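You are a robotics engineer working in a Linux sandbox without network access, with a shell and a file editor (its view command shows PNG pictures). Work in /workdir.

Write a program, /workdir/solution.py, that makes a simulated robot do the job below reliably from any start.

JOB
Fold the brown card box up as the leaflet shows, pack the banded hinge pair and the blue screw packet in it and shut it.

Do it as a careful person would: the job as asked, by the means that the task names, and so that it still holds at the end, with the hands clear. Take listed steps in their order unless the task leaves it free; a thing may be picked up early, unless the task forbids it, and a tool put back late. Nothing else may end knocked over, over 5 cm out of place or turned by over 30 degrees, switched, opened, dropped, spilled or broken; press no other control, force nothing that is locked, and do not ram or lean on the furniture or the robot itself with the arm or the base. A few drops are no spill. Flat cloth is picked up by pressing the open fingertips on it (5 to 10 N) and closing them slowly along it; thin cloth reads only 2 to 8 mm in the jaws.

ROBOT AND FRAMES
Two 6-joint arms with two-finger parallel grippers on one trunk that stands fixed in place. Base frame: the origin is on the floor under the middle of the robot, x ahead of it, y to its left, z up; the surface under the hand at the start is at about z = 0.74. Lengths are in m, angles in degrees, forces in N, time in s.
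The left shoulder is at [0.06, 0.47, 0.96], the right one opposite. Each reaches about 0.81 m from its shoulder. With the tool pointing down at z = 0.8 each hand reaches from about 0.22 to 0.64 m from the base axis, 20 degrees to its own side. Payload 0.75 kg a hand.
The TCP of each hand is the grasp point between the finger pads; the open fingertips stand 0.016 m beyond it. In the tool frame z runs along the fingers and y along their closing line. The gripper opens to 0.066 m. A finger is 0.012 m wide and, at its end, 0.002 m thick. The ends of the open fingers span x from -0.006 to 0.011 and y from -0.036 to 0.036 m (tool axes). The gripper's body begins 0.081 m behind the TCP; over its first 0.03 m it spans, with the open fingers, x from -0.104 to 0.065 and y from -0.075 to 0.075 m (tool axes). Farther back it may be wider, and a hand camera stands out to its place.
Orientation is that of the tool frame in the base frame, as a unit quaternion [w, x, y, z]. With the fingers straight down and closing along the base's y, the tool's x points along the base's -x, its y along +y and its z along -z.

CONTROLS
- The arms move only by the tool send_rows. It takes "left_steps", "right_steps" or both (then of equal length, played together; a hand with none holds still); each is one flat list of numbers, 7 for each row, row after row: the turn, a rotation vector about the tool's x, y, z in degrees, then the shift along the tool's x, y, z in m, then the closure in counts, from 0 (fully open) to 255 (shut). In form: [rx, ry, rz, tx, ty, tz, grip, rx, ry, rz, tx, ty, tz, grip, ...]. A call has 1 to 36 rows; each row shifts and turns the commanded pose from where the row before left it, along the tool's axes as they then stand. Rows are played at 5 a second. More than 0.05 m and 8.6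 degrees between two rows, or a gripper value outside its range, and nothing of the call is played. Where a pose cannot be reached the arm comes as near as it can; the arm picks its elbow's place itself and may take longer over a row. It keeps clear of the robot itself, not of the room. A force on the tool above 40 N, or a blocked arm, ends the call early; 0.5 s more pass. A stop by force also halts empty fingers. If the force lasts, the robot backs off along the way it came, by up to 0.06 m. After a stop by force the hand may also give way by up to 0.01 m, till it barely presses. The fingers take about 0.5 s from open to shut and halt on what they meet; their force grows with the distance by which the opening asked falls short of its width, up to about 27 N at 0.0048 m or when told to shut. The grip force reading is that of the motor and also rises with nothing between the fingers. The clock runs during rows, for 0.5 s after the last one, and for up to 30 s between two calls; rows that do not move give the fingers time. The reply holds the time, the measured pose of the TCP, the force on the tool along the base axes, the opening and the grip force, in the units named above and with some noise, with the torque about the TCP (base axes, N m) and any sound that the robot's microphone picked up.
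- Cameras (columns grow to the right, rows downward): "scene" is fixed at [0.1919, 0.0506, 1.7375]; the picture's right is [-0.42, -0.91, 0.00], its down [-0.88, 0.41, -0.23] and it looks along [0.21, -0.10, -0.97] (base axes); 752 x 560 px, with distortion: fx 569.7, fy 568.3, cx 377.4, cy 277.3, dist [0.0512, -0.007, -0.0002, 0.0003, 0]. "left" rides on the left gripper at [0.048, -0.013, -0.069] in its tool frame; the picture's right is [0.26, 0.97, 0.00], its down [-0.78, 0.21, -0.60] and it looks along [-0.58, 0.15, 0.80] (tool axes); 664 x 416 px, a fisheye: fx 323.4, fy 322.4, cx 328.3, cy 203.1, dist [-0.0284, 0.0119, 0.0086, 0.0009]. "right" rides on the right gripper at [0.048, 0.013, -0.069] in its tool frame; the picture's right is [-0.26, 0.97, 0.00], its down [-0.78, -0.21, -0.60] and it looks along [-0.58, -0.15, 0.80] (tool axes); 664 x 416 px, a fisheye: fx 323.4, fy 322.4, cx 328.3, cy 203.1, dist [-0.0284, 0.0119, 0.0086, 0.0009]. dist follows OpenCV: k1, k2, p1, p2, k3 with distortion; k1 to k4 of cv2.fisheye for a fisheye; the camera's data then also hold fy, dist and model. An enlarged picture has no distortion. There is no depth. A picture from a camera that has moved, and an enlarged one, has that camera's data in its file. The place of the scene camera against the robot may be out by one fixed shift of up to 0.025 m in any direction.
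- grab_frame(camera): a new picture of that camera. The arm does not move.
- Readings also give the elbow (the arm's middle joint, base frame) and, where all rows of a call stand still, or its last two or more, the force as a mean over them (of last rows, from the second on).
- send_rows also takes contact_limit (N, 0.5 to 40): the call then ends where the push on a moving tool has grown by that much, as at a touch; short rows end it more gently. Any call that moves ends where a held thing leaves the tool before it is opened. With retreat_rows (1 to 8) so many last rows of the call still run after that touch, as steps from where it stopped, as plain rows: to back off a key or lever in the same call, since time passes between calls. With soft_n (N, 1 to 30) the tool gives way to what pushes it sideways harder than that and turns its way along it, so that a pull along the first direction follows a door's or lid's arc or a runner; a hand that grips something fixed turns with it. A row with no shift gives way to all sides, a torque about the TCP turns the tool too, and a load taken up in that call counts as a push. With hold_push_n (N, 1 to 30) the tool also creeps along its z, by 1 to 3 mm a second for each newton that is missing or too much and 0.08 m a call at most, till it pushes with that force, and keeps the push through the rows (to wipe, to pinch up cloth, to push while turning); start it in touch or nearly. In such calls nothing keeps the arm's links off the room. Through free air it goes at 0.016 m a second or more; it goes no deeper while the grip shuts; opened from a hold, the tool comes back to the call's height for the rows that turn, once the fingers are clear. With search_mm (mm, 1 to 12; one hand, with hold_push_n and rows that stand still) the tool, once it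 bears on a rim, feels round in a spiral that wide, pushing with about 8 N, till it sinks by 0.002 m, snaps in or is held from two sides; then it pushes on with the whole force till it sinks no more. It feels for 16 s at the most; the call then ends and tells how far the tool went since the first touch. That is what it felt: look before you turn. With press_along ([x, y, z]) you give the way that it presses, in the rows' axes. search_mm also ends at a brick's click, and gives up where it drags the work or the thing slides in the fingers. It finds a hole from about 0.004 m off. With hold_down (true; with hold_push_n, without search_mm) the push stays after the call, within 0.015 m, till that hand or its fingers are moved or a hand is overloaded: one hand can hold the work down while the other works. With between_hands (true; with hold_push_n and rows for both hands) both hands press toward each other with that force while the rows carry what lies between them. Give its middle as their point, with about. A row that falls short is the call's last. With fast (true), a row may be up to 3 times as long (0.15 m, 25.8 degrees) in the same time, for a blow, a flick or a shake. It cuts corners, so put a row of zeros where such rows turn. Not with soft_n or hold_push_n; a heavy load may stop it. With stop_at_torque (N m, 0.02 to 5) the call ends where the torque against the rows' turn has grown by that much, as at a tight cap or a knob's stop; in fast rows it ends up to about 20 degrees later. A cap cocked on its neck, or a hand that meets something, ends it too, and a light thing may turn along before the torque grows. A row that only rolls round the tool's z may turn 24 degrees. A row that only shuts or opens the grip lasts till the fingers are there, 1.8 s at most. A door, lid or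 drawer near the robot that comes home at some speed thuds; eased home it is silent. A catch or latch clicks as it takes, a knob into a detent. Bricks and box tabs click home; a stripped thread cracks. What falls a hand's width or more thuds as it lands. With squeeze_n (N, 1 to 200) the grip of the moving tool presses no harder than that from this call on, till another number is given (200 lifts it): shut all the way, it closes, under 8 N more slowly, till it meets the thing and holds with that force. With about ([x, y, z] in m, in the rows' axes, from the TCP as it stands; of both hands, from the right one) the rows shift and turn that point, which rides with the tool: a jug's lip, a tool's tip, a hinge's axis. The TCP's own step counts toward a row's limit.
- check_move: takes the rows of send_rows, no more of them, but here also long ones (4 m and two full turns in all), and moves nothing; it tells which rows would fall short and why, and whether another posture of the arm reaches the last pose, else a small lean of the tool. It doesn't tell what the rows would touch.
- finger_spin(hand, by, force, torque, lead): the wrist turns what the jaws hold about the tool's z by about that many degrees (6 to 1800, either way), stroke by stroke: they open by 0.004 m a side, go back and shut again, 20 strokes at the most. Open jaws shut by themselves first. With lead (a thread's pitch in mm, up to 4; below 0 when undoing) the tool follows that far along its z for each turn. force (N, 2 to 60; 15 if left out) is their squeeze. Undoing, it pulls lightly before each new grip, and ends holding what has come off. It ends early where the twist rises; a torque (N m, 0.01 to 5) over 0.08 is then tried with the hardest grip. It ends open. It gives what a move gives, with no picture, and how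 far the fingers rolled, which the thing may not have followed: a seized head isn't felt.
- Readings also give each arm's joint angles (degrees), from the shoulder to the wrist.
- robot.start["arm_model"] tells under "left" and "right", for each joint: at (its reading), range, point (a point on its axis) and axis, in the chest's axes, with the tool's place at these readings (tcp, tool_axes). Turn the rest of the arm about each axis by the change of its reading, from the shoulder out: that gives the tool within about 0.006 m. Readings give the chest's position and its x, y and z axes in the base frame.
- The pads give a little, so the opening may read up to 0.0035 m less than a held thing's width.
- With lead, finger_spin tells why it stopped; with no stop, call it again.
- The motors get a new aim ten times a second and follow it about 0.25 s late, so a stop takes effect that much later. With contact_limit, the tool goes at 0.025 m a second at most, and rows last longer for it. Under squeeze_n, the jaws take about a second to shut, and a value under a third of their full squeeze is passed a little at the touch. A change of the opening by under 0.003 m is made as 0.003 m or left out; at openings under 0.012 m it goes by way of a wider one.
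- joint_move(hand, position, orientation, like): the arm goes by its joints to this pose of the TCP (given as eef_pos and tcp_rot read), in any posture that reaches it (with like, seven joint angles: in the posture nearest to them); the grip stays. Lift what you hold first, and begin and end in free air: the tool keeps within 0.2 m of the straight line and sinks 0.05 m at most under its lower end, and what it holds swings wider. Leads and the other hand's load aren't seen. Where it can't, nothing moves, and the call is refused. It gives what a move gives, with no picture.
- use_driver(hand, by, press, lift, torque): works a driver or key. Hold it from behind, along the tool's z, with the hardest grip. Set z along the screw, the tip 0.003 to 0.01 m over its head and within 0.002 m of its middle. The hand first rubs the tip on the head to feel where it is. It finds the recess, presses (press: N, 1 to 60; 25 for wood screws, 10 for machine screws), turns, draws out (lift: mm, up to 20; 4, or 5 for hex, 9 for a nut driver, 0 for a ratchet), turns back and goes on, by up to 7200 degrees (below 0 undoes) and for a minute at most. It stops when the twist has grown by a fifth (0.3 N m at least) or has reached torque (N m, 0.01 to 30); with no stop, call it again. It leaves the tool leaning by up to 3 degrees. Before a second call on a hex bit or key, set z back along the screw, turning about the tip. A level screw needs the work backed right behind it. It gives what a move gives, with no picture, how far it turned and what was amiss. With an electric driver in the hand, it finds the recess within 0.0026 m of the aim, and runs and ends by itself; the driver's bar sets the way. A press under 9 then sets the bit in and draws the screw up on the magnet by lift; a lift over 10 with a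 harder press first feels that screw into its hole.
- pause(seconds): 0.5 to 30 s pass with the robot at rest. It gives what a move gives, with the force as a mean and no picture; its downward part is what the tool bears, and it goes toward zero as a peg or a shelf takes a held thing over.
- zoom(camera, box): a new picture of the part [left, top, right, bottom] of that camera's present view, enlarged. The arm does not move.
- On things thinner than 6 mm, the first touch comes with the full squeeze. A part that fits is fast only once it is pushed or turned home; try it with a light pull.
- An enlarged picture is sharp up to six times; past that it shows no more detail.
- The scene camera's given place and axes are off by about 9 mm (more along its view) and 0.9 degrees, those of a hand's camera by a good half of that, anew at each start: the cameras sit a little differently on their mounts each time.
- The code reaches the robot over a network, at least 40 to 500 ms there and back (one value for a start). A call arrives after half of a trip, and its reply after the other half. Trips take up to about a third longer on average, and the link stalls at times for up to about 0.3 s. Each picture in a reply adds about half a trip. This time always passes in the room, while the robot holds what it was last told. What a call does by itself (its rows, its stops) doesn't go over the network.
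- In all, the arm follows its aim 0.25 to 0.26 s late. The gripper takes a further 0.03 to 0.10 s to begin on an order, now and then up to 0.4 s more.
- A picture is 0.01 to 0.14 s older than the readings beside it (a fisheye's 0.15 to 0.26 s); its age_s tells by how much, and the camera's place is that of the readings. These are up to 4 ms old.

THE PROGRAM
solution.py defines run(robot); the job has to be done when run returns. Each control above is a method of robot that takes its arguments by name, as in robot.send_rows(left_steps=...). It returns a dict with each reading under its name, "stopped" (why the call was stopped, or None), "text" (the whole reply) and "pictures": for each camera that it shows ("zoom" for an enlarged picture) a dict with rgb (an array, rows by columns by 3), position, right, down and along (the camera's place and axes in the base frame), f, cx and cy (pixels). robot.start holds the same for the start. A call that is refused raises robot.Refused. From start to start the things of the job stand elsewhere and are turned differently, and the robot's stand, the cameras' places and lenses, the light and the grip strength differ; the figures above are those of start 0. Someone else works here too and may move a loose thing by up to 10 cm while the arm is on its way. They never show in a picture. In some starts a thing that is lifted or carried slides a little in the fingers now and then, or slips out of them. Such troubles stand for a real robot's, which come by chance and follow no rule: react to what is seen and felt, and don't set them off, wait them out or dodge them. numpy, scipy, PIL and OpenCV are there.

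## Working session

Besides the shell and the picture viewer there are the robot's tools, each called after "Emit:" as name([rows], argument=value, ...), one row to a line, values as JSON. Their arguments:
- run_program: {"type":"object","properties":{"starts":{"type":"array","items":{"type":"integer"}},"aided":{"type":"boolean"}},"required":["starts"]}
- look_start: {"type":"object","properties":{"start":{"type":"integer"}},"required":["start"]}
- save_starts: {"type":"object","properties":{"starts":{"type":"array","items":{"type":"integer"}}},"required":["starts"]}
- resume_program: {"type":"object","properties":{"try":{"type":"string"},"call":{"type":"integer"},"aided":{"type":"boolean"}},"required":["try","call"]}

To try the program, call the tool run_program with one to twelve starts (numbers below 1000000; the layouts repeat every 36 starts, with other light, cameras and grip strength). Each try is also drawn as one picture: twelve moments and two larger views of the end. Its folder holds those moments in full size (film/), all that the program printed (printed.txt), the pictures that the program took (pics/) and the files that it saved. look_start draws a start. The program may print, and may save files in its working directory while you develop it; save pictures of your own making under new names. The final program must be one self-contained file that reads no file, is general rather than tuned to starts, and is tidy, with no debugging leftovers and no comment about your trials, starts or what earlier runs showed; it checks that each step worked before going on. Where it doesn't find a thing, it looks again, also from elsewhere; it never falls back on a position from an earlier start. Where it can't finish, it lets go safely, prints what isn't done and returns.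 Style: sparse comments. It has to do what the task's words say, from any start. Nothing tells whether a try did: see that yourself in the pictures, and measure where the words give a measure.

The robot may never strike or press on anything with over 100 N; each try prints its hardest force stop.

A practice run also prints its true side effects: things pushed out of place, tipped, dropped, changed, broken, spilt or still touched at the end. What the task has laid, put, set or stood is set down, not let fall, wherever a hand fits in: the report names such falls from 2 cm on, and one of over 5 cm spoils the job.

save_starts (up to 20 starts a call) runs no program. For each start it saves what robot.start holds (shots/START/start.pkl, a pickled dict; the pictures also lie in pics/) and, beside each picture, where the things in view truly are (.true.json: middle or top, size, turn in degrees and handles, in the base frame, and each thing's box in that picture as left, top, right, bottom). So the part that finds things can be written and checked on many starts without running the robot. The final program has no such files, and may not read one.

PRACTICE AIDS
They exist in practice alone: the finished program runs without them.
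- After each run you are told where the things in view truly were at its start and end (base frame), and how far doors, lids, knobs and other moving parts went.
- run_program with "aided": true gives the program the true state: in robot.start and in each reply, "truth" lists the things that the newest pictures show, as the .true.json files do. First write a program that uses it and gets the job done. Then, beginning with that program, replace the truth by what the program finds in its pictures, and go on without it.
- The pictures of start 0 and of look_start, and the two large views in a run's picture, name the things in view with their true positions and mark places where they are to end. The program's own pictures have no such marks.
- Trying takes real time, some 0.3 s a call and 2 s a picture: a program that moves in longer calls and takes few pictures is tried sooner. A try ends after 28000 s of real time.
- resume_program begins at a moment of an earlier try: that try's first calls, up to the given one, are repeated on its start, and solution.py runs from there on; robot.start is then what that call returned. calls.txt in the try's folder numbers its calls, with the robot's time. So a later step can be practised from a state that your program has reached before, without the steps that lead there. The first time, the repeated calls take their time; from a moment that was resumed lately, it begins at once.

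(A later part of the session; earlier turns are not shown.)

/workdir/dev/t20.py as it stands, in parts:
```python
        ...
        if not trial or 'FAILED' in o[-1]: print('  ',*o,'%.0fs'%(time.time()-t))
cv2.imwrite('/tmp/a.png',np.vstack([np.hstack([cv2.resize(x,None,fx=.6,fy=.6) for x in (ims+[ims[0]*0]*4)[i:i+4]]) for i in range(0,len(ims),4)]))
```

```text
truly, parts that move: brown card box left side turns from 90 (shut) to 0 (open) degrees: -0 at the start, -0 to 147.5 on the way, 89.7 at the end; brown card box inner wall turns from 90 (shut) to 0 (open) degrees: -0 at the start, -0.2 to 113.4 on the way, 99.1 at the end; brown card box left back ear turns from 90 (shut) to 0 (open) degrees: 0 at the start, -31.5 to 149.3 on the way, 89.4 at the end; brown card box left front ear turns from 90 (shut) to 0 (open) degrees: -0 at the start, -31.6 to 148.9 on the way, 89.6 at the end; brown card box wall top turns from 90 (shut) to 0 (open) degrees: -0 at the start, -0 to 97.3 on the way, 80 at the end; brown card box back wall turns from 90 (shut) to 0 (open) degrees: -0 at the start, -0.9 to 90.5 on the way, 87.7 at the end; brown card box front wall turns from 90 (shut) to 0 (open) degrees: -0 at the start, -0.2 to 90.5 on the way, 89.5 at the end; brown card box left lid wing turns from 90 (shut) to 0 (open) degrees: 0 at the start, 0 to 162 on the way, 96.6 at the end
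The box is folded, packed and shut.

start 322: the program ran to its end; ended at 1821 s after 654 calls; force stops 0; side effects: none; picture: runs/069_start322/film.png
truly, at the start (base frame, m): brown card box middle [0.331, 0.178, 0.741], turned -20.0 degrees; banded hinge pair middle [0.422, -0.087, 0.749], turned 45.0 degrees; brown card box inside top [0.331, 0.179, 0.743], turned -20.0 degrees; blue screw packet middle [0.591, -0.163, 0.751], turned -65.0 degrees; steel rod middle [0.387, -0.218, 0.809], turned -90.0 degrees; brass finial middle [0.324, -0.218, 0.769], turned -90.0 degrees; lugged wing middle [0.455, -0.254, 0.805], turned 90.0 degrees; black coil spring middle [0.387, -0.278, 0.791], turned -90.0 degrees; brown card box back wall middle [0.364, 0.269, 0.741], turned to -0.0 degrees (shut 90.0, open 0.0); parts board middle [0.389, -0.248, 0.765], turned -90.0 degrees; brown card box right side middle [0.436, 0.14, 0.741], turned to -0.0 degrees (shut 90.0, open 0.0); brass tension collar middle [0.324, -0.278, 0.755], turned -90.0 degrees; brown card box right back ear middle [0.468, 0.23, 0.741], turned to 0.0 degrees (shut 90.0, open 0.0); brown card box left side middle [0.226, 0.216, 0.741], turned to -0.0 degrees (shut 90.0, open 0.0); brown card box front wall middle [0.297, 0.087, 0.741], turned to -0.0 degrees (shut 90.0, open 0.0); brown card box left back ear middle [0.259, 0.306, 0.741], turned to 0.0 degrees (shut 90.0, open 0.0)
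truly, at the end (base frame, m): brown card box middle [0.338, 0.096, 0.741], turned 1.0 degrees; brown card box inside top [0.338, 0.098, 0.743], turned 1.0 degrees; steel rod middle [0.387, -0.218, 0.809], turned -90.0 degrees; brass finial middle [0.324, -0.218, 0.769], turned -90.0 degrees; black coil spring middle [0.387, -0.278, 0.791], turned -90.0 degrees; lugged wing middle [0.455, -0.254, 0.805], turned 90.0 degrees; brown card box wall top middle [0.339, 0.028, 0.792], turned to 79.1 degrees (shut 90.0, open 0.0); brass tension collar middle [0.324, -0.278, 0.755], turned -90.0 degrees; parts board middle [0.389, -0.248, 0.765], turned -90.0 degrees; brown card box front wall middle [0.339, 0.024, 0.767], turned to 89.5 degrees (shut 90.0, open 0.0); brown card box left front ear middle [0.282, 0.027, 0.767], turned to 89.6 degrees (shut 90.0, open 0.0); brown card box inner wall middle [0.339, 0.031, 0.768], turned to 99.9 degrees (shut 90.0, open 0.0); brown card box lid flap middle [0.339, 0.036, 0.764], turned to 84.7 degrees (shut 90.0, open 0.0); brown card box lid middle [0.338, 0.103, 0.788], turned to 95.1 degrees (shut 90.0, open 0.0); brown card box left side middle [0.252, 0.095, 0.767], turned to 89.7 degrees (shut 90.0, open 0.0); brown card box left lid wing middle [0.259, 0.1, 0.769], turned to 99.0 degrees (shut 90.0, open 0.0)
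truly, parts that move: brown card box back wall turns from 90 (shut) to 0 (open) degrees: -0 at the start, -1.3 to 90.6 on the way, 87.7 at the end; brown card box right side turns from 90 (shut) to 0 (open) degrees: -0 at the start, -0 to 152.8 on the way, 88.7 at the end; brown card box right back ear turns from 90 (shut) to 0 (open) degrees: 0 at the start, -52.2 to 157.1 on the way, 89.7 at the end; brown card box left side turns from 90 (shut) to 0 (open) degrees: -0 at the start, -0 to 146.8 on the way, 89.7 at the end; brown card box front wall turns from 90 (shut) to 0 (open) degrees: -0 at the start, -0.3 to 90.6 on the way, 89.5 at the end; brown card box left back ear turns from 90 (shut) to 0 (open) degrees: 0 at the start, -28 to 150.1 on the way, 89.7 at the end; brown card box left lid wing turns from 90 (shut) to 0 (open) degrees: 0 at the start, 0 to 166.2 on the way, 99 at the end; brown card box lid flap turns from 90 (shut) to 0 (open) degrees: 0 at the start, 0 to 122.9 on the way, 84.7 at the end
The box is folded, packed and shut.

start 323: the program ran to its end; ended at 1870 s after 705 calls; force stops 0; side effects: none; picture: runs/069_start323/film.png
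truly, at the start (base frame, m): brown card box middle [0.513, 0.232, 0.741], turned 20.0 degrees; banded hinge pair middle [0.328, -0.039, 0.749], turned 76.0 degrees; brown card box inside top [0.512, 0.234, 0.743], turned 20.0 degrees; blue screw packet middle [0.548, -0.045, 0.751], turned 100.0 degrees; brown card box left back ear middle [0.375, 0.283, 0.741], turned to 0.0 degrees (shut 90.0, open 0.0); brown card box left side middle [0.408, 0.193, 0.741], turned to -0.0 degrees (shut 90.0, open 0.0); brown card box left lid wing middle [0.352, 0.376, 0.741], turned to 0.0 degrees (shut 90.0, open 0.0); brown card box back wall middle [0.479, 0.323, 0.741], turned to -0.0 degrees (shut 90.0, open 0.0); brown card box lid middle [0.447, 0.408, 0.741], turned to -0.0 degrees (shut 90.0, open 0.0); brown card box left front ear middle [0.443, 0.102, 0.741], turned to -0.0 degrees (shut 90.0, open 0.0); steel rod middle [0.437, -0.218, 0.809], turned -90.0 degrees; brown card box lid flap middle [0.417, 0.49, 0.741], turned to 0.0 degrees (shut 90.0, open 0.0); brown card box front wall middle [0.547, 0.141, 0.741], turned to -0.0 degrees (shut 90.0, open 0.0); brass finial middle [0.374, -0.218, 0.769], turned -90.0 degrees; brown card box right back ear middle [0.584, 0.361, 0.741], turned to 0.0 degrees (shut 90.0, open 0.0); brown card box right lid wing middle [0.541, 0.446, 0.741], turned to 0.0 degrees (shut 90.0, open 0.0)
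truly, at the end (base frame, m): brown card box middle [0.338, 0.09, 0.741], turned 0.0 degrees; brown card box inside top [0.338, 0.092, 0.743], turned 0.0 degrees; steel rod middle [0.437, -0.218, 0.809], turned -90.0 degrees; brass finial middle [0.374, -0.218, 0.769], turned -90.0 degrees; brown card box wall top middle [0.338, 0.022, 0.792], turned to 83.2 degrees (shut 90.0, open 0.0); black coil spring middle [0.437, -0.278, 0.791], turned -90.0 degrees; brass tension collar middle [0.374, -0.278, 0.755], turned -90.0 degrees; brown card box front wall middle [0.338, 0.018, 0.767], turned to 89.5 degrees (shut 90.0, open 0.0); brown card box left front ear middle [0.28, 0.022, 0.767], turned to 89.6 degrees (shut 90.0, open 0.0); brown card box inner wall middle [0.338, 0.026, 0.768], turned to 95.9 degrees (shut 90.0, open 0.0); brown card box lid flap middle [0.338, 0.03, 0.77], turned to 86.9 degrees (shut 90.0, open 0.0); parts board middle [0.439, -0.248, 0.765], turned -90.0 degrees; lugged wing middle [0.505, -0.254, 0.805], turned 90.0 degrees; brown card box lid middle [0.338, 0.097, 0.791], turned to 92.8 degrees (shut 90.0, open 0.0); brown card box left lid wing middle [0.258, 0.095, 0.772], turned to 96.4 degrees (shut 90.0, open 0.0); brown card box left side middle [0.252, 0.091, 0.767], turned to 89.6 degrees (shut 90.0, open 0.0)
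truly, parts that move: brown card box left back ear turns from 90 (shut) to 0 (open) degrees: 0 at the start, -26.4 to 152 on the way, 89.6 at the end; brown card box left side turns from 90 (shut) to 0 (open) degrees: -0 at the start, -0 to 145.6 on the way, 89.6 at the end; brown card box left lid wing turns from 90 (shut) to 0 (open) degrees: 0 at the start, 0 to 160.9 on the way, 96.4 at the end; brown card box back wall turns from 90 (shut) to 0 (open) degrees: -0 at the start, -1.2 to 90.6 on the way, 87.6 at the end; brown card box lid turns from 90 (shut) to 0 (open) degrees: -0 at the start, -0.5 to 93.2 on the way, 92.8 at the end; brown card box left front ear turns from 90 (shut) to 0 (open) degrees: -0 at the start, -26.5 to 149.1 on the way, 89.6 at the end; brown card box lid flap turns from 90 (shut) to 0 (open) degrees: 0 at the start, 0 to 134.4 on the way, 86.9 at the end; brown card box front wall turns from 90 (shut) to 0 (open) degrees: -0 at the start, -0.3 to 90.8 on the way, 89.5 at the end
The box is folded, packed and shut.

start 347: the program ran to its end; ended at 1712 s after 623 calls; force stops 0; side effects: none; picture: runs/069_start347/film.png
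truly, at the start (base frame, m): brown card box middle [0.41, 0.141, 0.741], turned 32.0 degrees; banded hinge pair middle [0.35, -0.189, 0.749], turned -33.0 degrees; brown card box inside top [0.409, 0.143, 0.743], turned 32.0 degrees; blue screw packet middle [0.552, -0.152, 0.751], turned 17.0 degrees; brown card box left front ear middle [0.367, 0.0, 0.741], turned to -0.0 degrees (shut 90.0, open 0.0); steel rod middle [0.337, -0.318, 0.809], turned -90.0 degrees; brown card box inner wall middle [0.492, 0.012, 0.741], turned to -0.0 degrees (shut 90.0, open 0.0); brown card box wall top middle [0.477, 0.035, 0.741], turned to -0.0 degrees (shut 90.0, open 0.0); lugged wing middle [0.405, -0.354, 0.805], turned 90.0 degrees; brown card box back wall middle [0.359, 0.223, 0.741], turned to -0.0 degrees (shut 90.0, open 0.0); brown card box front wall middle [0.462, 0.059, 0.741], turned to -0.0 degrees (shut 90.0, open 0.0); brown card box right back ear middle [0.454, 0.282, 0.741], turned to 0.0 degrees (shut 90.0, open 0.0); brown card box right side middle [0.505, 0.201, 0.741], turned to -0.0 degrees (shut 90.0, open 0.0); brown card box lid middle [0.31, 0.301, 0.741], turned to -0.0 degrees (shut 90.0, open 0.0); brown card box right lid wing middle [0.394, 0.357, 0.741], turned to 0.0 degrees (shut 90.0, open 0.0); brown card box left side middle [0.316, 0.082, 0.741], turned to -0.0 degrees (shut 90.0, open 0.0)
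truly, at the end (base frame, m): brown card box middle [0.34, 0.092, 0.741], turned 0.0 degrees; brown card box inside top [0.34, 0.094, 0.743], turned 0.0 degrees; brown card box wall top middle [0.339, 0.023, 0.792], turned to 79.4 degrees (shut 90.0, open 0.0); steel rod middle [0.337, -0.318, 0.809], turned -90.0 degrees; brown card box front wall middle [0.339, 0.02, 0.767], turned to 89.5 degrees (shut 90.0, open 0.0); brown card box inner wall middle [0.339, 0.027, 0.768], turned to 99.7 degrees (shut 90.0, open 0.0); brown card box left front ear middle [0.282, 0.024, 0.767], turned to 89.6 degrees (shut 90.0, open 0.0); brown card box lid flap middle [0.339, 0.032, 0.766], turned to 85.4 degrees (shut 90.0, open 0.0); brass finial middle [0.274, -0.318, 0.769], turned -90.0 degrees; lugged wing middle [0.405, -0.354, 0.805], turned 90.0 degrees; brown card box lid middle [0.34, 0.099, 0.789], turned to 94.4 degrees (shut 90.0, open 0.0); black coil spring middle [0.337, -0.378, 0.791], turned -90.0 degrees; parts board middle [0.339, -0.348, 0.765], turned -90.0 degrees; brown card box left lid wing middle [0.261, 0.097, 0.77], turned to 98.8 degrees (shut 90.0, open 0.0); brown card box left side middle [0.253, 0.092, 0.767], turned to 89.6 degrees (shut 90.0, open 0.0); brown card box right lid wing middle [0.419, 0.096, 0.77], turned to 99.9 degrees (shut 90.0, open 0.0)
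truly, parts that move: brown card box left front ear turns from 90 (shut) to 0 (open) degrees: -0 at the start, -28.7 to 147.6 on the way, 89.6 at the end; brown card box inner wall turns from 90 (shut) to 0 (open) degrees: -0 at the start, -0 to 125.2 on the way, 99.7 at the end; brown card box wall top turns from 90 (shut) to 0 (open) degrees: -0 at the start, -0 to 81.5 on the way, 79.4 at the end; brown card box back wall turns from 90 (shut) to 0 (open) degrees: -0 at the start, -1.3 to 90.6 on the way, 87.7 at the end; brown card box front wall turns from 90 (shut) to 0 (open) degrees: -0 at the start, -0.3 to 90.6 on the way, 89.5 at the end; brown card box right back ear turns from 90 (shut) to 0 (open) degrees: 0 at the start, -40.5 to 158.3 on the way, 89.7 at the end; brown card box right side turns from 90 (shut) to 0 (open) degrees: -0 at the start, -0 to 149.4 on the way, 88.7 at the end; brown card box lid turns from 90 (shut) to 0 (open) degrees: -0 at the start, -0.6 to 94.4 on the way, 94.4 at the end
The box is folded, packed and shut.
```

```bash
cd /workdir && python - <<'E'
import cv2,numpy as np,glob
tiles=[]
for d in sorted(glob.glob('runs/069_start*')):
    z=sorted(glob.glob(d+'/pics/*_zoom.png'));r=sorted(glob.glob(d+'/pics/*_right.png'))
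    a=cv2.imread(z[-2]);b=cv2.imread(z[-1])
    def crop(i):
        h,w=i.shape[:2];return cv2.resize(i[h//10:h-h//10,w//8:w-w//8],(250,200))
    t=np.hstack([crop(a),crop(b)]);cv2.putText(t,d[-3:],(4,18),0,0.6,(0,255,255),2);tiles.append(t)
cv2.imwrite('/tmp/a.png',np.vstack([np.hstack(tiles[i:i+3]) for i in range(0,12,3)]))
E
```

```text
(no output)
```

View /tmp/a.png

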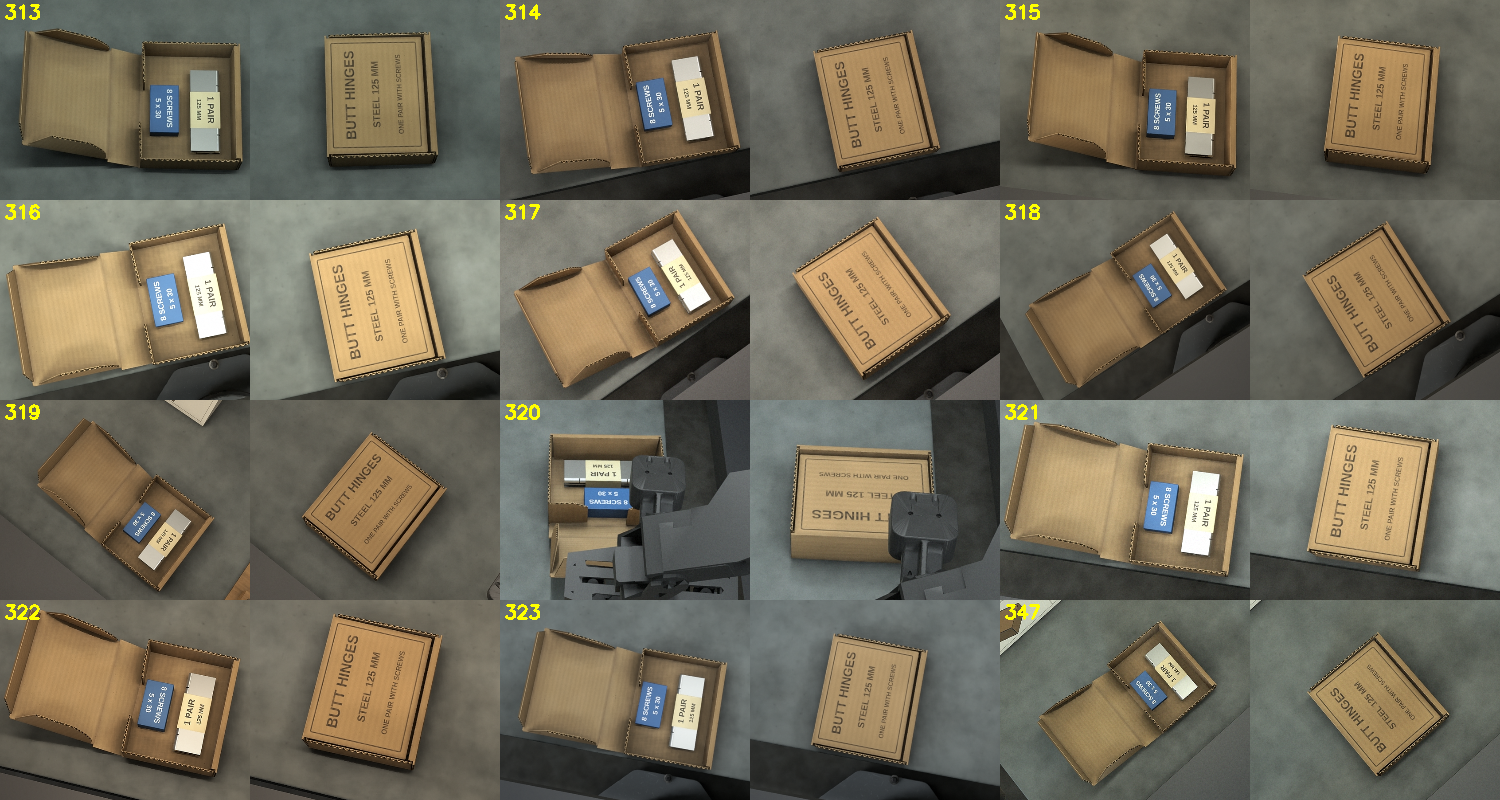

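```bash
cd /workdir && cmp solution.py /tmp/sol069.py && echo same && python -c "import ast;ast.parse(open('solution.py').read());print('parses')" && wc -l solution.py && grep -nE "open\(|truth|pickle|np\.load|imread" solution.py | head
```

```text
same
parses
1616 solution.py
604:    """Knows where the box is, and how the arms' readings differ from the truth."""
```

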